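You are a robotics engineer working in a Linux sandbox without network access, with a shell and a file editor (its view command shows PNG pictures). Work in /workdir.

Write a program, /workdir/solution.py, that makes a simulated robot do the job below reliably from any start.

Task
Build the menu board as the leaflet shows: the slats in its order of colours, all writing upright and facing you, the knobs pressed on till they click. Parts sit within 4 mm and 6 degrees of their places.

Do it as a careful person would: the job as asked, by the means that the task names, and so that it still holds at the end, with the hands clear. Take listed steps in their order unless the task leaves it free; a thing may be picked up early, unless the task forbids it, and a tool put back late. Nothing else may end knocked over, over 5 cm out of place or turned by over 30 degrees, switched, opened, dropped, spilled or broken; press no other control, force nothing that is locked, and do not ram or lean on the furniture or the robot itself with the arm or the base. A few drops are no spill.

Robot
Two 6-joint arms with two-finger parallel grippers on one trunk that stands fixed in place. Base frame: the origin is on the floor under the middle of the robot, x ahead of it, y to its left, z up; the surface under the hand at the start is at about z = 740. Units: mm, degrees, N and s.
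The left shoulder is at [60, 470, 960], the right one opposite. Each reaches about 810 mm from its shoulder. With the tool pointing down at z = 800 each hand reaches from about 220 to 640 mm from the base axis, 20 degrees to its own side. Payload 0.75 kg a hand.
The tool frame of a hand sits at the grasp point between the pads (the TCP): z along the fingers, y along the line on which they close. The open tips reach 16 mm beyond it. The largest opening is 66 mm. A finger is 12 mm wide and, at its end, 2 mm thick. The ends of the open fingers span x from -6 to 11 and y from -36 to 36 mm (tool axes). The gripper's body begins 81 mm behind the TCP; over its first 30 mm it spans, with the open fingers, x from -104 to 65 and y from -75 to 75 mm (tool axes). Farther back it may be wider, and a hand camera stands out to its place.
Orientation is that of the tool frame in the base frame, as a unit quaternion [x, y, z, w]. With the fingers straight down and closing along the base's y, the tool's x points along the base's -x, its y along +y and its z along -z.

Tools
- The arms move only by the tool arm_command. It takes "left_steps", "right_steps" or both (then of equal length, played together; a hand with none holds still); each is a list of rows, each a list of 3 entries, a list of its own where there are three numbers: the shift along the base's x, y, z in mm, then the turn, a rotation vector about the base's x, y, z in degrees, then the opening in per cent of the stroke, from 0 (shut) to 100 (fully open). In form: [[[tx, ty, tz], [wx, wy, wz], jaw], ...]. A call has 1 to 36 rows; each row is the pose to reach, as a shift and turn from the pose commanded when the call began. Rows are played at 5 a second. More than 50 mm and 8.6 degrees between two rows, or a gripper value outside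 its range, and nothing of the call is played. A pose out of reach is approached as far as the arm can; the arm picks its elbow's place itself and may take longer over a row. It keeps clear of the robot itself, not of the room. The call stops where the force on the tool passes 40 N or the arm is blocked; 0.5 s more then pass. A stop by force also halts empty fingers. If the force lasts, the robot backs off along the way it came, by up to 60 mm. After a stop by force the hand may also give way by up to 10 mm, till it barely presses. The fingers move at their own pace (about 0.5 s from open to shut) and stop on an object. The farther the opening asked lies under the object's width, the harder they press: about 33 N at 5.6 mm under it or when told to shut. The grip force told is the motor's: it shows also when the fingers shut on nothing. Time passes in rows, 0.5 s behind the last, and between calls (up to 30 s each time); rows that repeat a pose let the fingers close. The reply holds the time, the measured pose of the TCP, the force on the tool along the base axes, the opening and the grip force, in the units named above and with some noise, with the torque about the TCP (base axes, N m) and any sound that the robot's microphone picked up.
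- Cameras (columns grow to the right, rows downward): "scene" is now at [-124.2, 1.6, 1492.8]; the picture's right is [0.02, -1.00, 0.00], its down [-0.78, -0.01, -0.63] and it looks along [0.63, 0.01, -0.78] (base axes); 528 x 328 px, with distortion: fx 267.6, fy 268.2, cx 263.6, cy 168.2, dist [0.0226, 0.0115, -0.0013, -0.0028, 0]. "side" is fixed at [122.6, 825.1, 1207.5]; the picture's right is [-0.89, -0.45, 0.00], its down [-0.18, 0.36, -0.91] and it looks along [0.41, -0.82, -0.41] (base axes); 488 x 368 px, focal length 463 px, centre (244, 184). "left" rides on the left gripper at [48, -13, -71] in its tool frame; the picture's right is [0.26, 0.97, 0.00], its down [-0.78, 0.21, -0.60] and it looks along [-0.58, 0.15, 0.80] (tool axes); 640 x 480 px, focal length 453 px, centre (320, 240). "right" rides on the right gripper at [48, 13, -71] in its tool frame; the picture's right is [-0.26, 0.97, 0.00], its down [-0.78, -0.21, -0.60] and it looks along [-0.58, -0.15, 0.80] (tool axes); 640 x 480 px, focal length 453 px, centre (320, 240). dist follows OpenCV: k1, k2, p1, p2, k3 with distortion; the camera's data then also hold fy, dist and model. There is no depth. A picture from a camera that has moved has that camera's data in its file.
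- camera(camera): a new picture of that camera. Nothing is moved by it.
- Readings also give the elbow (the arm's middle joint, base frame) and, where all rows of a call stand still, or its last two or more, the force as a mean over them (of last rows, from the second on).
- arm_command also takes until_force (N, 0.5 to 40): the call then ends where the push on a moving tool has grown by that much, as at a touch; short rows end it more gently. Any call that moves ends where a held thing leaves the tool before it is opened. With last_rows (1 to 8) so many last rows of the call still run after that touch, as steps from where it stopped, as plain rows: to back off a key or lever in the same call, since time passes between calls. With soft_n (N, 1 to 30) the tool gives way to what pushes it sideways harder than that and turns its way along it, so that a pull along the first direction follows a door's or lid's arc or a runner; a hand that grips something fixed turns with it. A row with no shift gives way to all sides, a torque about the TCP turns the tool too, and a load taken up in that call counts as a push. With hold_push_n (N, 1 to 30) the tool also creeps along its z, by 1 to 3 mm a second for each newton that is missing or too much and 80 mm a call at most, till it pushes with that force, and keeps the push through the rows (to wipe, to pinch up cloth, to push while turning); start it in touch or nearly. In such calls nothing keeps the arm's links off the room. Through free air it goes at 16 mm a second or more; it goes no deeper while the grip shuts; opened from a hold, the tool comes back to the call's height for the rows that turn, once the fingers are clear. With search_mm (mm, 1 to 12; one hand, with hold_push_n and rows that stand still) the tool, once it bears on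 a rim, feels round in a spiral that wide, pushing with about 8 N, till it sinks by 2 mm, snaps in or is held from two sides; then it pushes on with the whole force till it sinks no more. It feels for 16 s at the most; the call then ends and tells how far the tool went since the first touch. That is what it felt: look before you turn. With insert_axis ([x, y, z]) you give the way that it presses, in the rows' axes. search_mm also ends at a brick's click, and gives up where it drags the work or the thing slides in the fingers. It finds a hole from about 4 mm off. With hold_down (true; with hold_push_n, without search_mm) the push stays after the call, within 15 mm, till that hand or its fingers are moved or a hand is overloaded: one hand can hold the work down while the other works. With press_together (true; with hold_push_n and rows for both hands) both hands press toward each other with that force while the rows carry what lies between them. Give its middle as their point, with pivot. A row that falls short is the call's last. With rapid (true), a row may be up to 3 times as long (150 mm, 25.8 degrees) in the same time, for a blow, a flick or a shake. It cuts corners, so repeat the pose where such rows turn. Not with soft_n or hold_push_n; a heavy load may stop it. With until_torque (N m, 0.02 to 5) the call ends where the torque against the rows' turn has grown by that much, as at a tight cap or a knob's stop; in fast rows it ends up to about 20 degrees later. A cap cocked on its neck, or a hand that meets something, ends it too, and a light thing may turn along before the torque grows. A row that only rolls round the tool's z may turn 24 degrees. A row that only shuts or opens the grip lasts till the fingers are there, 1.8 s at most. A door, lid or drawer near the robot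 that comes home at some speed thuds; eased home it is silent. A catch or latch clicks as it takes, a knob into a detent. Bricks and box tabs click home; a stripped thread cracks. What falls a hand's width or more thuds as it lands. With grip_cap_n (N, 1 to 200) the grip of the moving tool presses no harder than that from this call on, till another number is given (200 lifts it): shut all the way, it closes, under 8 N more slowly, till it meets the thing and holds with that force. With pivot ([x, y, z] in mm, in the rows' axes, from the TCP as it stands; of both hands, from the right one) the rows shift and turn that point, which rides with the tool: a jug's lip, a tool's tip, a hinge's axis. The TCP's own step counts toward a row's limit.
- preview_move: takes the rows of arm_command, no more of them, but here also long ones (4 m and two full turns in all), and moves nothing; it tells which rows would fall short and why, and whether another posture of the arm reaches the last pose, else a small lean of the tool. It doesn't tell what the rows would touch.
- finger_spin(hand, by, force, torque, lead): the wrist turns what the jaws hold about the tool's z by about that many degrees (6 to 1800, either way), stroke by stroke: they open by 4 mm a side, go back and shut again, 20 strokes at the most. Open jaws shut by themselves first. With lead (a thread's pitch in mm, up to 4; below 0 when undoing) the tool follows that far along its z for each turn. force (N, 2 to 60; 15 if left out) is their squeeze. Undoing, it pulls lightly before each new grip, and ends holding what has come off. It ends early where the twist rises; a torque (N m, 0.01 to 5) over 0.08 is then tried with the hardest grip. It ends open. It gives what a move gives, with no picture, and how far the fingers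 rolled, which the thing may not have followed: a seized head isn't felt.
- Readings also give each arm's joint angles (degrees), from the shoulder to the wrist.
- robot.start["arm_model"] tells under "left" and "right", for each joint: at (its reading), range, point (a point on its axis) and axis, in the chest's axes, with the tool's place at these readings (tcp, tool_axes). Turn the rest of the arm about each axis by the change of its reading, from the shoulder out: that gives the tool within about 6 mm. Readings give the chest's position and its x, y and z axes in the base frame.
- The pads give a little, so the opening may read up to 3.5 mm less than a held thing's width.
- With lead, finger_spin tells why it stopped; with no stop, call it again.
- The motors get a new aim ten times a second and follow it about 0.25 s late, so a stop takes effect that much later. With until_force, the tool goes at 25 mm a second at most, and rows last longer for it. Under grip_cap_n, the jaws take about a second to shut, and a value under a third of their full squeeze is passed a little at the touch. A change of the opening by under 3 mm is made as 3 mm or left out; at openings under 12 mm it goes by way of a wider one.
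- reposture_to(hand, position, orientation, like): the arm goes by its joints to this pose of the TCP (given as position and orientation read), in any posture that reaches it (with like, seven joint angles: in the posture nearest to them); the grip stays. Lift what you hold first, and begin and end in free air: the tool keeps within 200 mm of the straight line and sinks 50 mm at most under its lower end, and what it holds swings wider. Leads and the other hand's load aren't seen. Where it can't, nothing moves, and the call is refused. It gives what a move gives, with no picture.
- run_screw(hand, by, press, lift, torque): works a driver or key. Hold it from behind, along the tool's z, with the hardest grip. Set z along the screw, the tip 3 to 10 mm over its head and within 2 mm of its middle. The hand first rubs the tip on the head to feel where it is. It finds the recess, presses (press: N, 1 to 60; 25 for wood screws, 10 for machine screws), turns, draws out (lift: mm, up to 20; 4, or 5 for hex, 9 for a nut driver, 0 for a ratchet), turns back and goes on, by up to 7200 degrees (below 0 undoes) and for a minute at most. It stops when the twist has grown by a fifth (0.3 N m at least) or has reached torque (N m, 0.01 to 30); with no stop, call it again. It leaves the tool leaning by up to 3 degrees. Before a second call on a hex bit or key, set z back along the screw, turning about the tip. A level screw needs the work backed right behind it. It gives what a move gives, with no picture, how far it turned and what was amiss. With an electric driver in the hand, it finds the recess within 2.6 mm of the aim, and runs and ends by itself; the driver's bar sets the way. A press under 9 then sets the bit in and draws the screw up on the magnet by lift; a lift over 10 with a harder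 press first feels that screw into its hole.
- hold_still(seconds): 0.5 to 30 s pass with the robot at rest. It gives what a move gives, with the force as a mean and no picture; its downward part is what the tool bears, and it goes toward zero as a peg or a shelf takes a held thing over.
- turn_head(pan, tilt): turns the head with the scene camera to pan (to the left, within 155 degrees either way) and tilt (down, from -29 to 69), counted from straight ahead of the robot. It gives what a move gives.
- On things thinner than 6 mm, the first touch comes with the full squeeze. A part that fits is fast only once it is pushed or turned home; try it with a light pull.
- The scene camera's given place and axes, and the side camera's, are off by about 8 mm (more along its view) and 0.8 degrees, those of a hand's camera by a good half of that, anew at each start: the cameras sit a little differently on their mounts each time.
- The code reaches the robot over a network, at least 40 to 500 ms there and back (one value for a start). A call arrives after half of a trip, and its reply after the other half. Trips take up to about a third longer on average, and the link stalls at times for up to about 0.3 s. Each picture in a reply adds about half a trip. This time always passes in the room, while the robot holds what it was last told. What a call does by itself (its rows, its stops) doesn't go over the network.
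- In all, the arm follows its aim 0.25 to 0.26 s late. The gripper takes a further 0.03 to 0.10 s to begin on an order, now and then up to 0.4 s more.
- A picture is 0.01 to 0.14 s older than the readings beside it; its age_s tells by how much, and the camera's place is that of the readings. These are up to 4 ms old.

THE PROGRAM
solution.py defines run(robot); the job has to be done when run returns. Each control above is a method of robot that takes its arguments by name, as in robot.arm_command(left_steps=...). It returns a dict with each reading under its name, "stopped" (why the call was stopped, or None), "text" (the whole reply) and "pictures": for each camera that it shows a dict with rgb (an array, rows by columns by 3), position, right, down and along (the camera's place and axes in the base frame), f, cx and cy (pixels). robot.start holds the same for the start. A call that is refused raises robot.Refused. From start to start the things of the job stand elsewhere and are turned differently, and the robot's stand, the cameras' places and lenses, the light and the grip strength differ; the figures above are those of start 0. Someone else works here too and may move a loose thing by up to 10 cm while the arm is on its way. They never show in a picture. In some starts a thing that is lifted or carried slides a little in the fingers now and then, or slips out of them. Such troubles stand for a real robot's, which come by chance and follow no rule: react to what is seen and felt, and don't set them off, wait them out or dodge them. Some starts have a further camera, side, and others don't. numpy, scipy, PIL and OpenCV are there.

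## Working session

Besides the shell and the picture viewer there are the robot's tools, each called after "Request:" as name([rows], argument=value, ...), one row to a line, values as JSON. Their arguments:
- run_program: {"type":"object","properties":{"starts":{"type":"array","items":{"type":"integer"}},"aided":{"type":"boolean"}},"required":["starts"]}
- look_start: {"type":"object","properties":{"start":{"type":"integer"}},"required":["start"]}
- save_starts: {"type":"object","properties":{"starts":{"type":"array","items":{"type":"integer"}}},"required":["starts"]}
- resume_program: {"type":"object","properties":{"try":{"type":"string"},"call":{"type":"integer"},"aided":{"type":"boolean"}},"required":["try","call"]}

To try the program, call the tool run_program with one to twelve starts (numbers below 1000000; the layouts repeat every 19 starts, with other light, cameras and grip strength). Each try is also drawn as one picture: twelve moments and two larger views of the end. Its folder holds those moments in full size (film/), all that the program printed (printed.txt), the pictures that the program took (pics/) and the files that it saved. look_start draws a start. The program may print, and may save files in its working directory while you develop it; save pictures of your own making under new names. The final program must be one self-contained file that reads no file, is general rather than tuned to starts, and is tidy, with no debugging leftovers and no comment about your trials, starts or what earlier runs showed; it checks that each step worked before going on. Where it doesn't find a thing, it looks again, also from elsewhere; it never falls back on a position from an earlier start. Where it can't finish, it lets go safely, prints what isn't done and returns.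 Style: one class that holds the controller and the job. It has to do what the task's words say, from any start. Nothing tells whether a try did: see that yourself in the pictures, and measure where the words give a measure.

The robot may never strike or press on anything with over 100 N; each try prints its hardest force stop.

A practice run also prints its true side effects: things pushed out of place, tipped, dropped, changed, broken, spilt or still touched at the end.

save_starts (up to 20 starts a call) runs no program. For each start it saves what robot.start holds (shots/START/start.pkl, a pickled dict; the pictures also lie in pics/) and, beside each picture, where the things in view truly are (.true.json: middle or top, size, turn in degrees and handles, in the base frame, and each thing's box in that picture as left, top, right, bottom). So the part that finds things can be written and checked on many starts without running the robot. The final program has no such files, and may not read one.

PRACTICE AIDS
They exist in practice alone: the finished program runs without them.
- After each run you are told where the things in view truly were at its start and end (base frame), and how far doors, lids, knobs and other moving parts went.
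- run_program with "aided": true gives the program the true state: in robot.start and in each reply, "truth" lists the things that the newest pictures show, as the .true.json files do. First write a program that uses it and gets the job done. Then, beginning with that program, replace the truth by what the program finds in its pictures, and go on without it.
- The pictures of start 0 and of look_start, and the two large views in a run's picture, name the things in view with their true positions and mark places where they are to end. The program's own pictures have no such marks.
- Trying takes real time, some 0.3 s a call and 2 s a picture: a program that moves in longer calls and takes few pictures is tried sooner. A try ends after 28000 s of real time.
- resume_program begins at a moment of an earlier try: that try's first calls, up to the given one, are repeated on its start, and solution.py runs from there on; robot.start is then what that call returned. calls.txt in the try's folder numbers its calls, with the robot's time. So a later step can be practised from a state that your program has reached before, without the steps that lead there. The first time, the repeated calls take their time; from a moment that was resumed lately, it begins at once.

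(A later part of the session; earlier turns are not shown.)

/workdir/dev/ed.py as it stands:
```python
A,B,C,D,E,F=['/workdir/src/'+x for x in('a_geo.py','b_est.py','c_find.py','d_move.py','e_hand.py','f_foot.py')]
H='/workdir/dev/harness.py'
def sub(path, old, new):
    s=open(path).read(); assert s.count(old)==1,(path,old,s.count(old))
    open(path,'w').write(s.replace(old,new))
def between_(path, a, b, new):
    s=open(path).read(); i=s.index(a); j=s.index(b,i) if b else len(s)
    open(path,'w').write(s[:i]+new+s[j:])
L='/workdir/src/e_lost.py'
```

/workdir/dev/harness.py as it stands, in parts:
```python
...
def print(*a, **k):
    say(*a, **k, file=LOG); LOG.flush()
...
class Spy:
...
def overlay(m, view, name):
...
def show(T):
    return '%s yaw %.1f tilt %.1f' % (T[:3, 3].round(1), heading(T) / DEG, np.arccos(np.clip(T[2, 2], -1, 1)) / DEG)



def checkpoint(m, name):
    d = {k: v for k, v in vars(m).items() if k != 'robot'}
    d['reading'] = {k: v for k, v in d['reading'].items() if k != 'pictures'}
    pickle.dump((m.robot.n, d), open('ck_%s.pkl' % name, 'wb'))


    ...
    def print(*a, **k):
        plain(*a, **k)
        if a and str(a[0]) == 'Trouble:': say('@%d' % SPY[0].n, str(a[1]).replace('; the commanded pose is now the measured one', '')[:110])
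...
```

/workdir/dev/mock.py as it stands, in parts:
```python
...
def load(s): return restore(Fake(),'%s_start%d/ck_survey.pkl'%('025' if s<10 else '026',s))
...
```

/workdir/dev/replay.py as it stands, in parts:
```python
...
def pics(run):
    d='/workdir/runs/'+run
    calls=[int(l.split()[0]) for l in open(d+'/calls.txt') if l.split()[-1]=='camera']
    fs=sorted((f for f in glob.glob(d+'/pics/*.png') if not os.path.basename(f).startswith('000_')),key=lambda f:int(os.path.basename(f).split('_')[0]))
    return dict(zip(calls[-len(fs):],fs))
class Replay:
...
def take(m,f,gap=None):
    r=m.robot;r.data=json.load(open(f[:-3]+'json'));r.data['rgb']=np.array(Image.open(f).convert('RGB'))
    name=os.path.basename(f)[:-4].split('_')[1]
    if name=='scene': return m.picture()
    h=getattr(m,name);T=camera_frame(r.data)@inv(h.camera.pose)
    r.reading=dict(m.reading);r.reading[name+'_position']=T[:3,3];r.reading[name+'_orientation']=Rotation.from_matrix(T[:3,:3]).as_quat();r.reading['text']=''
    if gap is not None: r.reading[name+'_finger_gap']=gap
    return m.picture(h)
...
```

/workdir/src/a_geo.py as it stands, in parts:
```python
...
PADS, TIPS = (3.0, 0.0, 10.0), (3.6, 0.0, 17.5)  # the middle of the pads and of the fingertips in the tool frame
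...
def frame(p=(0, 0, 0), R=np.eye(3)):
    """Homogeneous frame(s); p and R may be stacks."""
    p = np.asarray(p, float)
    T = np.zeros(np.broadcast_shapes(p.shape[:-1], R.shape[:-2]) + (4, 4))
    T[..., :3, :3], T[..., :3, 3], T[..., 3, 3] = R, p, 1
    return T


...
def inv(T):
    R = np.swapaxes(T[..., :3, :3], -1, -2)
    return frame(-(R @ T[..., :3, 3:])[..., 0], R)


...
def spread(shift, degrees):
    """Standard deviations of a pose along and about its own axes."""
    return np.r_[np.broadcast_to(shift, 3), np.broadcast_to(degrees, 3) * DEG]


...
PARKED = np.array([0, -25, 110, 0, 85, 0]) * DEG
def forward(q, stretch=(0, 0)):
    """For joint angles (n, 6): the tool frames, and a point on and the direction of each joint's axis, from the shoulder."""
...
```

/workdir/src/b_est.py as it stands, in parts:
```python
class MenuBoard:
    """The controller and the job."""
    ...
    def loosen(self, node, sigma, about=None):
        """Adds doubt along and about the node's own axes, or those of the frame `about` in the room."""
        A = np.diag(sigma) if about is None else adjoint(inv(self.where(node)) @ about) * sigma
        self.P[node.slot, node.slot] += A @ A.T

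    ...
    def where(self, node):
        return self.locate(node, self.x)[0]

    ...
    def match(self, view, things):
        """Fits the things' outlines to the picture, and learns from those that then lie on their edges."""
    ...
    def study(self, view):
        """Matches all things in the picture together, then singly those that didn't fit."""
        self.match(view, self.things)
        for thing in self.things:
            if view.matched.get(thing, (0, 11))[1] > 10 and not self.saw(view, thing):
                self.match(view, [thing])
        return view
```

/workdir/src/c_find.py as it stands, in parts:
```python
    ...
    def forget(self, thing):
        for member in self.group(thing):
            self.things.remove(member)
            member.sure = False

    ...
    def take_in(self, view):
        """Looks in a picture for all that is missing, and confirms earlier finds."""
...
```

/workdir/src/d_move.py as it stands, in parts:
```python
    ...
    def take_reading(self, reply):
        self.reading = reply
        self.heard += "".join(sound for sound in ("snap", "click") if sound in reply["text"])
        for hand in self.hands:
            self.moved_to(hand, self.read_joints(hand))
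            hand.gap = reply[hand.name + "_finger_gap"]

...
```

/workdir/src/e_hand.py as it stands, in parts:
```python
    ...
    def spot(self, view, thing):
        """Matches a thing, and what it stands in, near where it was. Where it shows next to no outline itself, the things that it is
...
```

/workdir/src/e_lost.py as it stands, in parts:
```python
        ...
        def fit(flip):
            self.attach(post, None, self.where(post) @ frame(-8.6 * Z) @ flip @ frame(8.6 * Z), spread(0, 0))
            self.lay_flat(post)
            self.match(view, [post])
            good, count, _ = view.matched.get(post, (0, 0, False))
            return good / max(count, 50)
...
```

```bash
cd /workdir; cat > dev/t54.py <<'E'
exec(open('/workdir/dev/replay.py').read())
def begin(s):
    r=Replay();r.start=pickle.load(open('/workdir/shots/%d/start.pkl'%s,'rb'));m=MenuBoard(r);m.reading=dict(m.reading);return m
def parked(m,h):
    T=(h.shoulder@forward(PARKED[None])[0])[0];m.reading[h.name+'_position']=T[:3,3];m.reading[h.name+'_orientation']=Rotation.from_matrix(T[:3,:3]).as_quat();m.reading['text']='';m.take_reading(m.reading)
def play(m,f,gap):
    name=os.path.basename(f)[:-4].split('_')[1]
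    for h in m.hands:
        if h.name!=name: parked(m,h)
    v=take(m,f,gap)
    if v.hand and len(v.hand.visited)<3: m.match(v,v.fingers);v.hand.visited.append(v.hand.q)
    return v
if __name__=='offline' and len(sys.argv)>1:
    m=begin(76);P=pics('049_start76');print({k:os.path.basename(f) for k,f in P.items()})
    for c,f in P.items():
        if c>62: break
        v=play(m,f,65.9)
        if c>7: m.study(v);m.take_in(v)
        print(c,show(m.where(m.foot)),v.matched.get(m.foot))
    m.robot=Replay();checkpoint(m,'t76')
E
cd dev; python3 t54.py 1 | cut -c1-900
```

```text
{3: '003_left.png', 6: '006_right.png', 9: '010_scene.png', 12: '014_left.png', 15: '018_left.png', 18: '022_left.png', 22: '027_left.png', 25: '031_left.png', 29: '037_left.png', 34: '044_right.png', 37: '048_right.png', 40: '052_right.png', 43: '056_right.png', 46: '060_right.png', 49: '064_right.png', 52: '068_right.png', 55: '071_right.png', 59: '076_left.png', 62: '080_left.png', 63: '081_scene.png', 67: '086_left.png', 70: '089_left.png', 76: '096_left.png', 79: '100_left.png', 85: '106_left.png', 86: '107_scene.png', 91: '113_right.png', 94: '116_right.png', 100: '123_right.png', 103: '127_right.png', 109: '133_right.png', 110: '134_scene.png', 114: '139_right.png', 118: '143_scene.png', 121: '146_left.png', 122: '147_scene.png', 127: '153_right.png', 130: '156_right.png', 139: '166_scene.png', 140: '167_scene.png', 144: '171_right.png', 147: '175_right.png', 157: '185_scene.png',
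3 [  0.   0. 755.] yaw -90.0 tilt 0.0 None
6 [  0.   0. 755.] yaw -90.0 tilt 0.0 NoneTraceback (most recent call last):
  File "/workdir/dev/t54.py", line 18, in <module>
    if c>7: m.study(v);m.take_in(v)
            ~~~~~~~^^^
  File "<string>", line 780, in study
  File "<string>", line 742, in match
  File "<string>", line 706, in expected_edges
IndexError: too many indices for array: array is 1-dimensional, but 3 were indexed
```

```bash
cd /workdir; python3 - <<'E'
exec(open('/workdir/dev/ed.py').read())
sub(B,'''        """Matches all things in the picture together, then singly those that didn't fit."""
        self.match(view, self.things)
''','''        """Matches all things in the picture together, then singly those that didn't fit."""
        if self.things:
            self.match(view, self.things)
''')
E
cd dev; python3 - <<'E'
s=open('t54.py').read()
s=s.replace("    m.robot=Replay();checkpoint(m,'t76')\n","""    for t in (m.rail,*m.knobs):
        if t in m.things: m.forget(t)
    for c,f in P.items():
        if not 110<=c<=182: continue
        v=play(m,f,65.9 if c==121 else 27)
        if v.hand is m.right:
            if c in (114,127,144,162,179): m.loosen(m.foot, spread((1, 0.5, 0), (0, 0, 0.4)))
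            try: m.spot(v,m.foot)
            except Failed as e: print(e)
        else: m.study(v)
        overlay(m,v,'/tmp/v%04d'%c)
        print(c,show(m.where(m.foot)),v.matched.get(m.foot),m.foot in v.slid, v.hand and (inv(m.where(m.foot))@m.where(v.hand.tool)@frame(TIPS))[:3].round(2).tolist())
    ims=[cv2.resize(cv2.imread('/tmp/v%04d.jpg'%c),(640,480)) for c in (114,121,127,130,144,147)]
    cv2.imwrite('a.png',np.vstack([np.hstack(ims[:3]),np.hstack(ims[3:])]))
""")
open('t54.py','w').write(s)
E
python3 t54.py 1 | cut -c1-300 | tail -42
```

```text
18 [549.  -16.8 755. ] yaw -134.6 tilt 0.0 (np.float64(202.0), np.int64(211), np.True_)
22 [549.7 -17.3 755. ] yaw -134.6 tilt 0.0 (np.float64(60.0), np.int64(63), np.True_)
25 [549.9 -18.  755.1] yaw -134.5 tilt 0.1 (np.float64(29.0), np.int64(30), np.True_)
ORDER (4, 3, 2, 1) 0.0
29 [548.6 -17.4 755.1] yaw -134.5 tilt 0.1 (np.float64(187.0), np.int64(216), np.True_)
COLOURS (3, 1, 4, 2) 1.6
34 [551.  -16.1 755.1] yaw -134.3 tilt 0.1 (np.float64(0.0), np.int64(0), np.False_)
ORDER (4, 3, 2, 1) 0.0
37 [555.9  -7.3 755.2] yaw -133.9 tilt 0.1 (np.float64(124.0), np.int64(129), np.True_)
ORDER (1, 2, 3, 4) 1.14
40 [555.4  -7.8 755.2] yaw -133.9 tilt 0.1 (np.float64(161.0), np.int64(170), np.True_)
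43 [559.8  -5.3 755.2] yaw -133.5 tilt 0.1 (np.float64(53.0), np.int64(61), np.True_)
46 [559.9  -5.  755.2] yaw -133.5 tilt 0.1 (np.float64(37.0), np.int64(37), np.True_)
49 [559.8  -5.3 755.2] yaw -133.5 tilt 0.1 (np.float64(190.0), np.int64(197), np.True_)
52 [561.   -3.1 755.2] yaw -133.3 tilt 0.1 (np.float64(60.0), np.int64(105), np.False_)
55 [561.1  -2.2 755.3] yaw -133.2 tilt 0.1 (np.float64(2.0), np.int64(2), np.False_)
59 [560.7  -2.  755.3] yaw -133.2 tilt 0.1 (np.float64(78.0), np.int64(80), np.True_)
62 [560.6  -2.  755.3] yaw -133.2 tilt 0.1 (np.float64(32.0), np.int64(33), np.True_)
110 [559.5  -0.7 755.3] yaw -133.2 tilt 0.1 (np.float64(94.0), np.int64(94), np.True_) False None
the foot isn't where it should be
114 [559.6  -0.5 755.3] yaw -133.1 tilt 0.1 (np.float64(0.0), np.int64(114), np.False_) True [[0.0, -1.0, -0.0, 136.72], [-0.99, -0.0, -0.14, -2.45], [0.14, 0.0, -0.99, 59.65]]
118 [559.1  -0.3 755.3] yaw -133.2 tilt 0.1 (np.float64(1.0), np.int64(94), np.False_) True None
121 [558.9  -0.2 755.3] yaw -133.2 tilt 0.1 (np.float64(4.0), np.int64(115), np.False_) True [[0.38, 0.29, 0.88, -234.55], [-0.51, -0.72, 0.46, -214.12], [0.77, -0.63, -0.12, 154.88]]
122 [558.5  -0.1 755.3] yaw -133.2 tilt 0.1 (np.float64(1.0), np.int64(94), np.False_) True None
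the foot isn't where it should be
127 [558.6  -0.2 755.3] yaw -133.2 tilt 0.1 (np.float64(0.0), np.int64(125), np.False_) True [[-0.02, -0.97, -0.23, 88.3], [-1.0, 0.02, 0.01, -62.97], [-0.0, 0.23, -0.97, 60.43]]
the foot isn't where it should be
130 [558.6  -0.2 755.3] yaw -133.2 tilt 0.1 (np.float64(1.0), np.int64(122), np.False_) True [[-0.03, -0.97, -0.23, 91.49], [-1.0, 0.03, 0.01, -64.56], [0.0, 0.23, -0.97, 32.65]]
139 [558.4  -0.1 755.3] yaw -133.2 tilt 0.1 (np.float64(52.0), np.int64(93), np.False_) True None
140 [558.2  -0.2 755.3] yaw -133.2 tilt 0.1 (np.float64(52.0), np.int64(93), np.False_) True None
the foot isn't where it should be
144 [558.3  -0.2 755.3] yaw -133.2 tilt 0.1 (np.float64(15.0), np.int64(137), np.False_) True [[-0.02, -0.97, -0.22, 93.89], [-1.0, 0.02, 0.01, -67.69], [0.0, 0.22, -0.98, 58.61]]
the foot isn't where it should be
147 [558.3  -0.2 755.3] yaw -133.2 tilt 0.1 (np.float64(7.0), np.int64(84), np.False_) True [[-0.03, -0.98, -0.22, 95.09], [-1.0, 0.03, 0.01, -66.52], [-0.0, 0.22, -0.98, 27.53]]
157 [547.5  77.2 755.3] yaw -134.3 tilt 0.1 (np.float64(92.0), np.int64(92), np.True_) False None
158 [547.4  77.3 755.3] yaw -134.3 tilt 0.1 (np.float64(92.0), np.int64(92), np.True_) False None
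162 [545.8  76.9 755.3] yaw -134.7 tilt 0.1 (np.float64(123.0), np.int64(139), np.True_) False [[0.01, -0.97, -0.23, 140.15], [-1.0, -0.01, -0.0, -2.48], [0.0, 0.23, -0.97, 59.05]]
165 [545.3  77.1 755.3] yaw -134.7 tilt 0.1 (np.float64(95.0), np.int64(108), np.True_) False [[-0.0, -0.98, -0.22, 143.33], [-1.0, 0.0, 0.0, 1.03], [-0.0, 0.22, -0.98, 29.97]]
174 [546.1  77.  755.3] yaw -134.7 tilt 0.1 (np.float64(91.0), np.int64(91), np.True_) False None
175 [546.2  77.1 755.3] yaw -134.6 tilt 0.1 (np.float64(91.0), np.int64(91), np.True_) False None
179 [545.6  76.8 755.3] yaw -134.7 tilt 0.1 (np.float64(121.0), np.int64(139), np.True_) False [[0.0, -0.97, -0.23, 139.87], [-1.0, -0.0, 0.0, -2.17], [-0.0, 0.23, -0.97, 61.47]]
182 [545.4  76.3 755.3] yaw -134.6 tilt 0.1 (np.float64(103.0), np.int64(115), np.True_) False [[-0.0, -0.98, -0.22, 140.5], [-1.0, 0.0, -0.0, -2.16], [0.0, 0.22, -0.98, 30.44]]
```

View /workdir/dev/a.png

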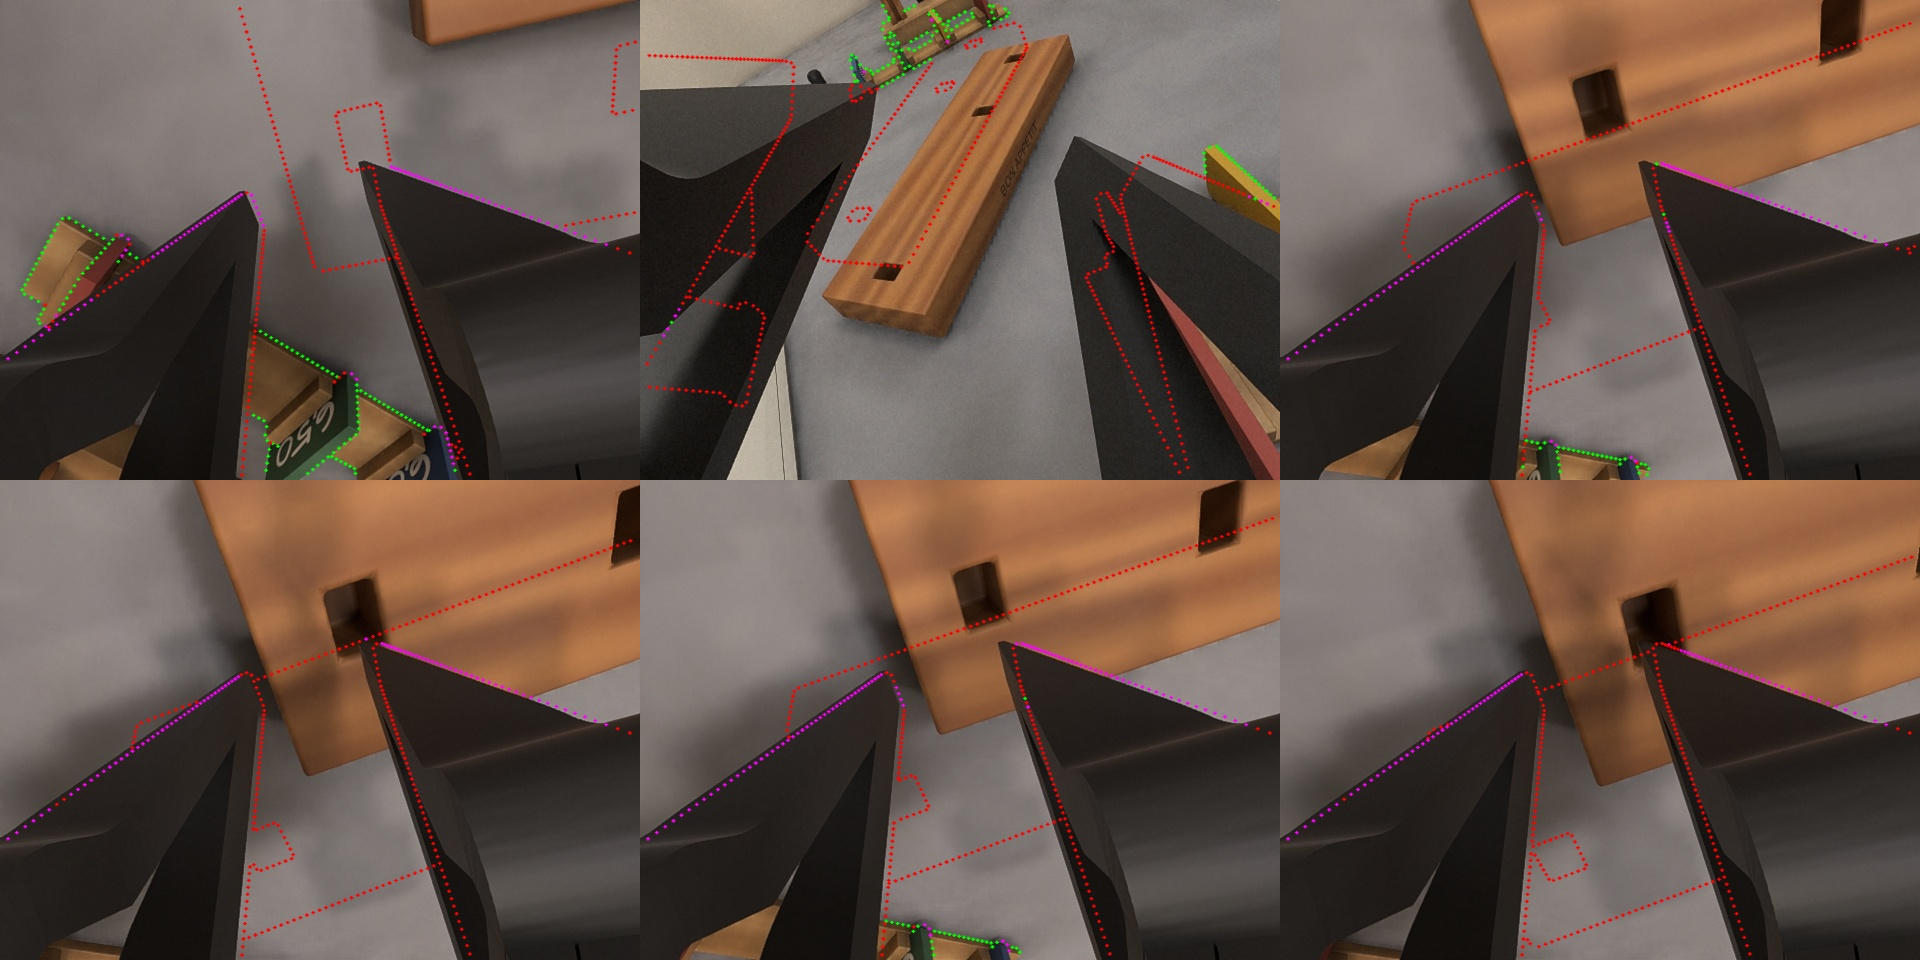

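```bash
cd /workdir; wc -l src/*.py; cat src/e_hand.py
```

```text
   574 src/a_geo.py
   211 src/b_est.py
   220 src/c_find.py
   212 src/d_move.py
   288 src/e_hand.py
   200 src/e_lost.py
   312 src/f_foot.py
     4 src/z_run.py
  2021 total

    # ------------------------------------------------------------ handling

    def look(self, hand=None):
        return self.study(self.picture(hand))

    def park(self, hand):
        if np.abs(hand.q - PARKED).max() > 6 * DEG:
            self.travel(hand, PARKED)

    def way_to_move(self, thing, base, places, entry, spare):
        """The best plan, or None, to take the thing to one of the `places` on `base`, which it enters from `entry` mm above,
        with `spare` mm of room and as many degrees left to the joints."""
        start, slat = self.where(thing), thing in self.slats
        flat = bool(start[2, 2] < 0.7)
        pads, price, width = holds(thing.kind, flat)
        goals, grips, opening = self.where(base) @ places, pads @ frame(np.negative(PADS)), width + (12 if thing.fallen else 18)
        least = 3 if base else 9  # the room needed at the goal; on the table it is judged that much higher up
        heights = np.linspace(entry + (55 if slat else 30), 0, 24 if slat else 4) + (0 if base else least)
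        needed = heights > entry - (18 if flat else 32) if slat else heights >= 0
        backs = np.outer((0, 12) if base and slat and flat else (0,), Y)  # from a slat held by its edges, the hand backs off level
        limits = np.repeat(-0.2 * DEG * backs[:, 1], len(heights))
        options, most = [], 0 if thing in self.posts or thing.fallen else 16 if slat and self.setbacks else 8
        for hand in self.hands:
            over = self.joints(hand, (frame(np.outer(heights[needed][[0, -1]], Z))[:, None, None] @ goals[:, None] @ grips).reshape(-1, 4, 4))
            over = over.reshape(2, len(goals), -1, 6)
            for skew in range(-most, most + 1, 4):
                takes = start @ pads @ turn(X, skew * DEG) @ frame(np.negative(PADS))
                q = np.array([self.joints(hand, frame(lift * Z) @ takes) for lift in (5 * thing.fallen, HOVER[thing.kind])])
                cost = (strain(q).sum(0) + strain(over).sum(0)) / 4 + 3 * abs(skew) + 25 * (2 + grips[:, 2, 2] + takes[:, 2, 2]) + price
                cost = cost + 100 * takes[:, 2, 1] ** 2 + self.random.uniform(0, 4 * self.setbacks, len(grips))
                fit = (np.minimum(slack(q).min(0), slack(over).min(0)) > spare * DEG) & (takes[:, 2, 2] < -0.3) & (np.abs(takes[:, 2, 1]) < 0.55)
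                fit &= price < (35 if base and slat else np.inf)  # held far from its middle, a slat tips when it is let go
                options += [(cost[k, i], hand, k, i, takes[i], q[:, i]) for k, i in np.argwhere(fit)]
        best, at_goal, at_start = None, {}, {}
        for cost, hand, k, i, take, q in sorted(options, key=lambda option: option[0])[:600]:
            if best and cost > best.cost:
                break
            if q.tobytes() not in at_start:
                at_start[q.tobytes()] = self.clearance(hand, q, opening, laden=False, alone=True).min()
            room_at_start = at_start[q.tobytes()]
            if room_at_start > spare and (hand, k, i) not in at_goal:
                column = frame(np.outer(heights, Z)) @ goals[k] @ frame(-np.sign(grips[i, 1, 2]) * backs)[:, None] @ grips[i]
                column = self.joints(hand, column.reshape(-1, 4, 4))
                room = self.clearance(hand, column, width + 9, [thing], laden=False, alone=True)
                at_goal[hand, k, i] = np.minimum.accumulate(np.where(slack(column) > limits, room, 0).reshape(len(backs), -1).min(0))
            if room_at_start > spare and at_goal[hand, k, i][needed][-1] > least:
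                low = heights[at_goal[hand, k, i] > least][-1]
                cost += 0.5 * low + 1.5 * max(7 - room_at_start, 0)
                if not best or cost < best.cost:
                    best = Record(cost=cost, thing=thing, hand=hand, base=base, place=places[k], grip=grips[i], take=inv(start) @ take,
                                  width=width, opening=opening, entry=entry, top=heights[0], low=low, flat=flat)
        return best

    def spot(self, view, thing):
        """Matches a thing, and what it stands in, near where it was. Where it shows next to no outline itself, the things that it is
        together with stand in for it. From so near one hole looks like the next, so a wider search waits for a view from farther off."""
        root = thing.parent or thing
        for shift, angle in ((1.5, 0.7), (8, 4)):
            self.loosen(root, spread((shift, shift, 0), (0, 0, angle)), level(self.where(root)))
            if shift > 2 and not self.setbacks:
                break
            plain = self.study(view).matched.get(thing, (0, 0))[1] > 25
            if root not in view.slid and any(self.saw(view, member) for member in ([thing] if plain else self.group(root))):
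                return
        self.miss(thing)

    def close_on(self, hand, thing, grip, width, opening):
        """Brings the open hand down on the thing, looking on the way, and shuts it."""
        self.set_gap(hand, opening)
        hover = HOVER[thing.kind]
        self.travel(hand, self.joints(hand, (frame(hover * Z) @ self.where(thing) @ grip)[None])[0], 15)
        self.loosen(thing, spread((1, 0.5, 0), (0, 0, 0.4)))
        for height in (hover - 28, 11):
            view = self.picture(hand)
            if height == 11 or len(self.expected_edges(view, self.group(thing.parent or thing), self.x).owner) > 25:  # a leaning hand sees it late
                self.spot(view, thing)
            self.glide(hand, frame(height * Z) @ self.where(thing) @ grip)
        self.glide(hand, self.where(thing) @ grip, learn=thing is not self.foot)
        self.set_gap(hand, 0)
        if not self.grips(hand, width):
            raise Failed(f"the fingers missed the {thing.kind}")

    @staticmethod
    def grips(hand, width):
        return -3.5 < hand.gap - width < 2.5

    def take(self, plan):
        """Closes the hand on the thing and lifts it."""
        hand, thing = plan.hand, plan.thing
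        self.close_on(hand, thing, plan.take, plan.width, plan.opening)
        tool, rack = self.where(hand.tool), thing.parent
        plan.home = rack, inv(self.where(rack)) @ self.where(thing)
        self.attach(thing, hand.tool, self.squared(inv(tool) @ self.where(thing), plan.grip), spread(0.2, 0.2))
        self.loosen(thing, spread((1, 0.2, 1), (0.2, 1, 0.3)), tool @ frame(PADS))
        if rack:
            self.loosen(rack, spread((2.5, 2.5, 0), (0, 0, 1.2)))
        hand.load, hand.plan, self.heard = thing, plan, ""
        self.rise(hand, 45)
        self.check_load(hand)

    @staticmethod
    def squared(pose, grip):
        """The pose in the hand that a thing at `pose` takes once the flat pads have centred it."""
        error = frame(np.negative(PADS)) @ pose @ grip @ frame(PADS)
        return frame(PADS) @ frame(error[:3, 3] * (1, 0, 1), rot(rotvec(error[:3, :3]) * Y)) @ frame(np.negative(PADS)) @ inv(grip)

    def check_load(self, hand):
        """Feels that the thing is still held, and looks how it sits in the fingers now. A long slide must fit clearly better than none."""
        def good_after(slide, pivot):
            self.loosen(thing, spread((slide, 0.05, slide), (0.05, pivot, 0.05)), self.where(hand.tool) @ frame(PADS))
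            return self.study(view).matched.get(thing, (0,))[0]
        for eye in hand.plan.eyes:
            view, thing = self.picture(eye), hand.load
            if not self.grips(hand, hand.plan.width):
                raise Failed(f"the {thing.kind} has slipped out")
            unmoved = good_after(0.4, 0.7)
            for slide, pivot in ((3, 4), (13 if thing.kind == "post" else 7, 10)):
                if not self.saw(view, thing):
                    before = self.x.copy(), self.P.copy(), dict(view.matched)
                    if good_after(slide, pivot) < 1.3 * unmoved + 4 or not self.saw(view, thing):
                        self.x, self.P, view.matched = before
        return view

    def over(self, plan, height):
        """The tool's frame that brings its load so high over its place."""
        return frame(height * Z) @ self.where(plan.base) @ plan.place @ inv(self.where(plan.thing)) @ self.where(plan.hand.tool)

    def feel_way(self, hand, goal, entry, aside):
        """Sinks the load in small steps, kept over its seat; tells whether it went past the rim."""
        thing, bottom = hand.load, frame(BOTTOM[hand.load.kind] * Z)
        rim = (goal @ bottom)[:3, 3] + (*aside, entry)
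        ordered = (self.where(thing) @ bottom)[2, 3] - rim[2]
        for _ in range(16):
            T = self.where(thing) @ bottom
            error = T[:3, 3] - rim
            if error[2] < -3.5 or (ordered < -6 and error[2] < -2.2):
                return True
            if ordered < -7:
                break
            step = 0.6 if 1 < error[2] < 4.5 and np.hypot(*error[:2]) > 0.7 else 2.2
            yaw = 0.0 if thing.kind == "knob" else wrap(heading(goal) - heading(T))
            self.inch(hand, T[:3, 3], (*(-0.65 * error[:2]), -step), 0.6 * yaw)
            ordered = min(ordered, max(error[2], 0) + 2) - step if error[2] > 1.5 else ordered - step
        return False

    def seat(self, plan):
        """Lowers the load into its place, trying a little aside where it meets the rim."""
        hand, thing, base = plan.hand, plan.thing, plan.base
        if thing in self.slats:
            self.glide(hand, self.over(plan, plan.entry + 43))
        for attempt in range(7):
            self.glide(hand, self.over(plan, plan.entry + 16))
            self.check_load(hand)
            self.glide(hand, self.over(plan, plan.entry + 8))
            aside = self.where(base)[:2, :2] @ (0.7 * np.sqrt(attempt) * np.array([1.3 * np.cos(2.6 * attempt), 0.8 * np.sin(2.6 * attempt)]))
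            if self.feel_way(hand, self.where(base) @ plan.place, plan.entry, aside):
                self.check_load(hand)
                T = inv(self.where(base) @ plan.place) @ self.where(thing)
                if T[2, 2] > np.cos(2.5 * DEG) and T[2, 3] < plan.entry - 1.5:
                    self.park(self.other(hand))
                    self.glide(hand, self.over(plan, plan.low or -3), step=5, learn=False)
                    return
            self.rise(hand, 22)
            self.check_load(hand)
        base.sure = False
        raise Failed(f"the {thing.kind} doesn't go in")

    def lay_flat(self, thing):
        """The thing is now taken to rest on the table where it is; a fallen one may lean on something."""
        now = self.where(thing)
        T = settled(thing.solids, now)
        leaning = thing.fallen and misfit(thing.solids, now, T) > 3.5 and self.room_round(thing, T[None])[0] < 1
        self.attach(thing, None, now if leaning else T, spread(2, 4) if leaning else spread(0, 1.5 * (thing.fallen and thing in self.knobs)))
        self.loosen(thing, spread((3, 3, 0.1), (0.05, 0.05, 2)), level(T))

    def sight(self, thing, hand, limit=np.inf):
        """Looks at a thing from where the hand is, then from elsewhere; tells whether it is within `limit` mm of where it was left."""
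        for attempt in range(3):
            view = self.view_of(apply(self.where(thing), corners_of(thing.solids)), 200, low=25) if attempt else self.look(hand)
            x, y, z = self.x[thing.slot][:3]
            if self.saw(view, thing) and max(abs(x), abs(y), z) < limit:
                return
        self.miss(thing)

    def carry(self, plan):
        """Takes a part to its place, which is on the foot, in a rack or on the table."""
        hand, thing, base, plan.eyes = plan.hand, plan.thing, plan.base, [plan.hand]
        self.park(self.other(hand))
        if not hand.load:
            self.take(plan)
        self.travel(hand, self.joints(hand, self.over(plan, plan.top)[None])[0], 15)
        view = self.check_load(hand)
        if base:
            shown = [self.saw(view, member) for member in self.group(base) if view.matched.get(member, (0, 0))[1] > 25]
            if shown and not any(shown):
                self.spot(view, base)
            if not thing.read and not self.right_way_up(plan):
                return self.put_back(hand)
            if plan.flat:
                self.watch(plan)
            self.seat(plan)
        else:
            for height in (10, -2):
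                self.glide(hand, self.over(plan, height), step=5, learn=height > 0)
        edgewise = base and plan.flat and thing in self.slats  # it would seesaw on the lower finger, or be drawn out of a groove by it
        self.set_gap(hand, plan.width + (2.5 if edgewise else 9))
        hand.load = None
        if base:
            self.attach(thing, base, plan.place, spread((0.6, 0.5, 3), (0.3, 0.7, 1.5 if thing.kind == "post" else 0.2)))
        else:
            self.lay_flat(thing)
        if edgewise:
            self.rise(hand, 12, -np.sign(plan.grip[1, 2]) * self.where(thing)[:3, 1])
        self.rise(hand, plan.top - plan.low)
        if base is not self.foot:
            thing.sure = not thing.fallen
            self.sight(thing, hand)

    def rise(self, hand, height, up=Z):
        """Draws the hand straight away, as far as the arm reaches."""
        frames = frame(np.outer(np.linspace(0, height, int(height / 12) + 2)[1:], up)) @ self.where(hand.tool)
        path = self.joints(hand, frames)
        path = path[np.minimum.accumulate(slack(path)) > -3 * DEG]
        if len(path):
            self.follow(hand, path, learn=False)

    def check_fit(self, thing):
        """Sees that a part which has been let go on the foot sits in its place."""
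        self.sight(thing, min(self.hands, key=lambda hand: apart(self.where(hand.tool), self.where(thing))[0]), 3)
        self.attach(thing, self.foot, thing.pose, spread((0.5, 0.4, 0.2), (0.15, 0.15, 1.5 if thing.kind == "post" else 0.2)))
        self.fitted.append(thing)

    def put_back(self, hand):
        """Returns the load to where it came from."""
        plan = hand.plan
        plan.base, plan.place = plan.home
        plan.entry = 0 if not plan.base else 20 if plan.thing in self.posts else 10
        plan.top, plan.low = plan.entry + 55, 0
        self.carry(plan)

    def set_down(self, hand):
        """Lowers the load onto whatever is under it, and lets go."""
        path = self.joints(hand, frame(np.outer(np.arange(0, -400, -4), Z)) @ self.where(hand.tool))
        path = path[np.minimum.accumulate(np.minimum(self.clearance(hand, path), slack(path))) > 0]
        if len(path):
            self.follow(hand, path[(len(path) - 1) % 4::4])
        self.set_gap(hand, hand.gap + 10)
        self.attach(hand.load, None, self.where(hand.load), spread(0, 0))
        hand.load = None
        self.rise(hand, 60)

    def touch(self, hand, thing, tool):
        """Brings the shut fingertips down to just over a thing, with the tool at `tool` in the thing's frame."""
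        self.park(self.other(hand))
        self.set_gap(hand, 0)
        self.travel(hand, self.joints(hand, (frame(35 * Z) @ self.where(thing) @ tool)[None])[0], 15)
        self.look(hand)
        for height in (10, 1):
            self.glide(hand, frame(height * Z) @ self.where(thing) @ tool, step=5, learn=height > 5)

    def press(self, knob):
        """Pushes on a knob with shut fingertips, harder step by step, and tells whether it clicked."""
        (tools, corner), options = pokes(12.6 * Z), []
        for hand in self.hands:
            q = np.array([self.joints(hand, frame(height * Z) @ self.where(knob) @ tools) for height in (-10, 40)])
            free = (slack(q).min(0) > 2 * DEG) & (self.clearance(hand, q[1], 0, alone=True) > 15)
            cost = strain(q).mean(0) + 150 * (1 + tools[:, 2, 2]) + self.random.uniform(0, 4 * self.setbacks, len(tools))
            options += [(cost[i], hand, tools[i], corner[i]) for i in np.flatnonzero(free)]
        if not options:
            raise Failed("no hand can press the knob")
        _, hand, tool, tip = min(options, key=lambda option: option[0])
        self.touch(hand, knob, tool)
        touch, commands = self.where(hand.tool), []
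        while not self.heard and len(commands) < 16 and np.linalg.norm(self.reading[hand.name + "_ft_force"]) < 37:
            now = self.where(hand.tool)
            error = (apply(now, [tip]) - apply(touch, [tip]))[0]
            commands.append(hand.command)
            about = frame(apply(hand.command, [tip])[0])
            righted = about @ frame(R=rot(0.6 * rotvec(touch[:3, :3] @ now[:3, :3].T))) @ inv(about) @ hand.command
            self.send(hand, [frame((-0.8 * error[0], -0.8 * error[1], -4)) @ righted] * 3)
            print("   press", len(commands), error, self.reading[hand.name + "_ft_force"], self.heard)
        self.send(hand, commands[::-1])
        self.rise(hand, 40)
        if not self.heard and self.setbacks < 3:
            raise Failed("a knob didn't click")
        return bool(self.heard)
```

```bash
cd /workdir; cat src/e_lost.py
```

```text
    # ------------------------------------------------------------ fallen parts

    def lose(self, thing, seats):
        """From now on the part is looked for round where it is; it may also have dropped into one of the seats (base, place)."""
        self.attach(thing, None, self.where(thing), spread(0, 0))
        self.forget(thing)
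        thing.fallen, thing.seats = thing is not self.rail, [seat for seat in seats if seat[0]]
        if not thing.fallen:
            self.lay_flat(thing)

    def miss(self, thing):
        """Fails the step because the thing isn't in its place. A part that is missed time and again is taken to have fallen."""
        thing.sure = (thing.parent or thing).sure = False
        if self.setbacks > 2 and thing in self.parts and thing is not self.rail:
            self.lose(thing, [(thing.parent, thing.pose)])
        raise Failed(f"the {thing.kind} isn't where it should be")

    def add_clues(self, view, thing):
        """Notes in a view which pixels speak for or against the part, and how far away the known things are there."""
        eye, paint, step = view.T[:3, 3], thing.solids[0].paint, 4 if view.hand else 2
        pixels = grid(*(np.arange(0, size, step) + step / 2 for size in view.size))[:, None, :2]
        rays = cv2.undistortPoints((pixels - view.centre) / view.f, np.eye(3), None if view.dist is None else np.array(view.dist))[:, 0]
        rays, placed = np.c_[rays, np.ones(len(rays))] @ view.T[:3, :3].T, self.placed(self.things + view.fingers)
        depth, which = cast(eye, rays, placed)
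        table = (eye[2] - TABLE) / np.maximum(-rays[:, 2], 0.05)
        points = eye + np.minimum(depth, table)[:, None] * rays
        silent = np.isin(np.array([body.paint for body, _ in placed] + [-1])[which], (paint, PLAIN)) | self.hidden_by_robot(view, points)
        view.depth, silent = (cv2.resize(np.float32(value).reshape(-1, view.size[1] // step).T, view.size, interpolation=cv2.INTER_NEAREST)
                              for value in (np.minimum(depth, 9999), silent))
        millimetre, like = view.f[0] / np.median(table[table < 2.5 * table.min()]), view.maps[paint]
        if paint == DARK:
            like = ramp(cv2.morphologyEx(like, cv2.MORPH_TOPHAT, np.ones((int(45 * millimetre),) * 2)), 0.5, 1.1) * (1 - view.maps[TINTED])
        elif paint != WOOD:
            like = cv2.morphologyEx(like, cv2.MORPH_CLOSE, np.ones((int(2 * millimetre) * 2 + 1,) * 2))
        view.clues = (2 * like - 1) * (1 - cv2.dilate(silent, np.ones((step + 3,) * 2)))
        return view

    def stands_in(self, post, base, place):
        """Tells by its outline whether a post has dropped into a hole, as little of its colour shows against the wood there."""
        last = self.where(post)
        self.things.append(post)
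        self.attach(post, base, place, spread((1, 1, 0.2), 1))
        post.fallen = not self.saw(self.view_of(apply(self.where(post), corners_of(post.solids)), 250, low=25), post)
        if post.fallen:
            self.attach(post, None, last, spread(0, 0))
            self.forget(post)
        return not post.fallen

    def find_fallen(self, thing):
        """Finds a part that has slipped out, however it lies, from more and more views round where it fell."""
        for hand in self.hands:
            self.park(hand)
            self.set_gap(hand, 66)
        if thing in self.posts and any(self.stands_in(thing, *seat) for seat in thing.seats):
            return
        last, views = self.where(thing), [self.add_clues(self.look(), thing)]
        reach = 150 if thing in self.knobs else 70
        weight = np.exp(-cdist(self.PATCHES[:, :2], [last[:2, 3]])[:, 0] / reach) * (self.PATCHES[:, 0] > self.front - 30)
        near, points = cdist(self.PATCHES, self.PATCHES) < 120, None
        spots = np.vstack([self.SPOTS + (0, 0, height) for height in (5, 18, 35)] + [last[:3, 3] + self.random.normal(0, (30, 30, 70), (8000, 3))])
        spots = spots[(spots[:, 0] > self.front - 50) & (spots[:, 0] < 750) & (spots[:, 2] > TABLE)]
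        for _ in range(14):
            chosen = near[(near @ weight).argmax()]
            aimed = points is not None
            view = self.view_of(points if aimed else self.PATCHES[chosen], 230 if aimed else 330, low=40 if aimed else 60)
            weight[self.shown(view, self.PATCHES)] *= 0.1
            weight[chosen] *= 0.7
            views.append(self.add_clues(view, thing))
            promise = sum(clue_at(view, spots) for view in views) - cdist(spots[:, :2], [last[:2, 3]])[:, 0] / (8 * reach)
            T, score = likeliest(thing.solids, views, spots[np.argsort(-promise)[:300]], self.random)
            backed = np.array([backing([view], T[None], *skin(thing.solids, 500))[0] for view in views[1:]])
            print("FALLEN", thing.kind, show(T), round(score, 2), backed)
            points = apply(T, corners_of(thing.solids)) if score > 0.03 and backed.min() > -0.03 else None
            if aimed and points is not None and (backed > 0.05).sum() > 1:
                return self.adopt(thing, T, last)
        thing.fallen = thing not in self.knobs
        raise Failed(f"the {thing.kind} that slipped out can't be found")

    def adopt(self, thing, T, last):
        """Takes a fallen part to be at T, or in the seat that this fits; a slat is taken to point as it last did till it has been read."""
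        self.things.append(thing)
        for base, place in thing.seats:
            place = place @ frame((inv(self.where(base) @ place) @ T)[0, 3] * X * (thing in self.slats and base is not self.foot))
            if misfit(thing.solids, T, self.where(base) @ place) < 6:
                thing.fallen = False
                return self.attach(thing, base, place, spread((2, 0.5, 2), 0.5))
        thing.read = thing not in self.slats
        self.attach(thing, None, max(T @ self.FLIPS[:1 if thing.read else 4], key=lambda T: 3 * T[:3, 0] @ last[:3, 0] + T[2, 2]), spread(0, 0))
        self.lay_flat(thing)

    FLIPS = np.array([np.eye(4), *(turn(axis, np.pi) for axis in (X, Y, Z))])

    def tell_attitude(self, post, view):
        """Turns the estimate of a fallen post end for end, or a quarter round, as its outline fits best; tells whether that is clear."""
        def fit(flip):
            self.attach(post, None, self.where(post) @ frame(-8.6 * Z) @ flip @ frame(8.6 * Z), spread(0, 0))
            self.lay_flat(post)
            self.match(view, [post])
            good, count, _ = view.matched.get(post, (0, 0, False))
            return good / max(count, 50)
        flips, scores = [flip @ turn(Z, roll) for flip in self.FLIPS[:2] for roll in (0, np.pi / 2)], []
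        for flip in flips:
            with self.in_thought():
                scores.append(fit(flip))
        print("READ post", np.array(scores))
        return fit(flips[np.argmax(scores)]) > max(0.8, sorted(scores)[-2] + 0.06)

    def face(self, view, slat, T):
        """How pale the front of a slat at T shows, millimetre by millimetre; nan where it doesn't show."""
        half = int(slat.solids[0].half[0]) - 3
        points = apply(T, [(x, -3.1, z) for z in range(-13, 14) for x in range(-half, half + 1)])
        away = points - view.T[:3, 3]
        shown = self.shown(view, points, 0.995, -10) & (away @ T[:3, 1] > 0.4 * np.linalg.norm(away, axis=1))
        pale = np.full(len(points), np.nan)
        colours = pixels_at(view, np.moveaxis(cv2.GaussianBlur(view.rgb, (0, 0), 1.2), 2, 0), points[shown]) + 4
        pale[shown] = colours.min(0) / colours.max(0)
        return pale.reshape(27, -1)

    def view_of_fronts(self, slats, hands=None):
        points = np.vstack([apply(self.where(slat), np.linspace(-0.8, 0.8, 5)[:, None] * slat.solids[0].half * X - 4 * Y) for slat in slats])
        return self.view_of(points, 200, hands, low=20, facing=-self.where(slats[0])[:3, 1])

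    def note_writing(self, slats):
        """Keeps a picture of each slat's writing, to tell its top from its bottom if it should fall."""
        faces = {slat: [] for slat in slats}
        for _ in range(3):
            unread = [slat for slat in slats if not any(np.isfinite(face).mean() > 0.6 for face in faces[slat])]
            view = unread and self.view_of_fronts(unread)
            for slat in unread:
                faces[slat].append(self.face(view, slat, self.where(slat)))
                slat.writing = max(faces[slat], key=lambda face: np.isfinite(face).sum())

    def read_slat(self, slat, view):
        """Turns the estimate of a slat so that its writing is as it was in the rack, or else hidden. Gives that turn; None if no face shows."""
        scores = np.array([likeness(slat.writing, self.face(view, slat, T)) for T in self.where(slat) @ self.FLIPS])
        print("READ", slat.kind, scores)
        if np.isnan(scores).all():
            return None
        flip = self.FLIPS[np.nan_to_num(scores, nan=0.35).argmax()]
        self.turn_round(slat, flip)
        slat.read = slat.read or np.nanmax(scores) > 0.35
        return flip

    def right_way_up(self, plan):
        """Reads with the other hand a slat that was picked up face down and is now held over its place."""
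        slat, other = plan.thing, self.other(plan.hand)
        for _ in range(3):
            flip = self.read_slat(slat, self.view_of_fronts([slat], [other]))
            if flip is not None:
                plan.home = plan.home[0], plan.home[1] @ flip
                return slat.read and np.trace(flip) > 3
        raise Failed(f"the {slat.kind} can't be read")

    def watch(self, plan):
        """Has the other hand look on while a part goes in that was picked up lying, since its own hand's camera then looks past the seat."""
        lowest = apply(self.where(plan.base) @ plan.place, corners_of(plan.thing.solids)[::2]) + plan.entry * Z
        self.view_of(np.vstack([lowest, lowest + 40 * Z]), 180, [self.other(plan.hand)], low=20)
        plan.eyes.append(self.other(plan.hand))

    def way_to_rake(self, thing):
        """A plan, or None, to draw a fallen part with a fingertip to where there is room to pick it up."""
        start, lengths = self.where(thing), np.arange(0, 161, 8)
        shifts = lengths[:, None, None] * (rot(np.outer(np.arange(0, 360, 15) * DEG, Z)) @ X)
        ends = start[:3, 3] + shifts
        room = self.room_round(thing, frame(shifts) @ start)
        free = (np.minimum.accumulate(room) > min(room[0, 0] - 1.5, 3)) & (ends[..., 0] > self.front + 25) & (np.abs(ends[..., 1]) < 480)
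        overhead = self.room_at((ends * (1, 1, 0) + (TABLE + 100) * Z).reshape(-1, 3), self.things, 35).reshape(room.shape)
        cost = np.where(free & (lengths[:, None] >= 24), lengths[:, None] / 10 - np.minimum(room, 35) - overhead / 3, np.inf).ravel()
        cost += self.random.uniform(0, 3 * self.shifted[thing], len(cost))
        shifts, above, plans = shifts.reshape(-1, 3), start[:3, 3] + 300 * Z, []
        tools = pokes(above - Z * cast(above, -Z[None], self.placed([thing]))[0])[0]
        while np.isfinite(cost).any():
            shift = shifts[cost.argmin()]
            cost[np.linalg.norm(shifts - shift, axis=1) < 25] = np.inf
            end = settled(thing.solids, frame(shift) @ start)
            shift, options = (end - start)[:3, 3], []
            for hand in self.hands:
                q = np.array([self.joints(hand, frame(p) @ tools) for p in (35 * Z, 0 * Z, shift * (0.5, 0.5, 0), shift + 2 * Z, shift + 40 * Z)])
                free = np.flatnonzero(slack(q).min(0) > 2 * DEG)
                room = self.clearance(hand, q[:, free].reshape(-1, 6), 0, [thing], alone=True).reshape(5, -1).min(0) if len(free) else free
                options += [(strain(q[:, i]).mean() + 50 * tools[i, 2, 2], hand, tools[i]) for i in free[room > 4]]
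            if options:
                _, hand, tool = min(options, key=lambda option: option[0])
                plans.append(Record(thing=thing, hand=hand, tool=inv(start) @ tool, shift=shift))
                with self.in_thought():
                    self.attach(thing, None, end, spread(0, 0))
                    if self.way_to_move(thing, None, end[None], 0, 4):
                        return plans[-1]
        return plans[0] if plans else None

    def rake(self, plan):
        """Draws a fallen part along under the lightly pressing fingertips; it is then looked for anew."""
        hand, thing = plan.hand, plan.thing
        self.touch(hand, thing, plan.tool)
        shifts = np.vstack([np.linspace(0 * Z, -5 * Z, 3), np.linspace(0 * Z, plan.shift, int(np.linalg.norm(plan.shift) / 6) + 2) - 5 * Z])
        self.follow(hand, self.joints(hand, frame(shifts) @ self.where(thing) @ plan.tool), learn=False)
        self.attach(thing, None, frame(plan.shift) @ self.where(thing), spread(0, 0))
        self.rise(hand, 45)
        self.lose(thing, [])
```

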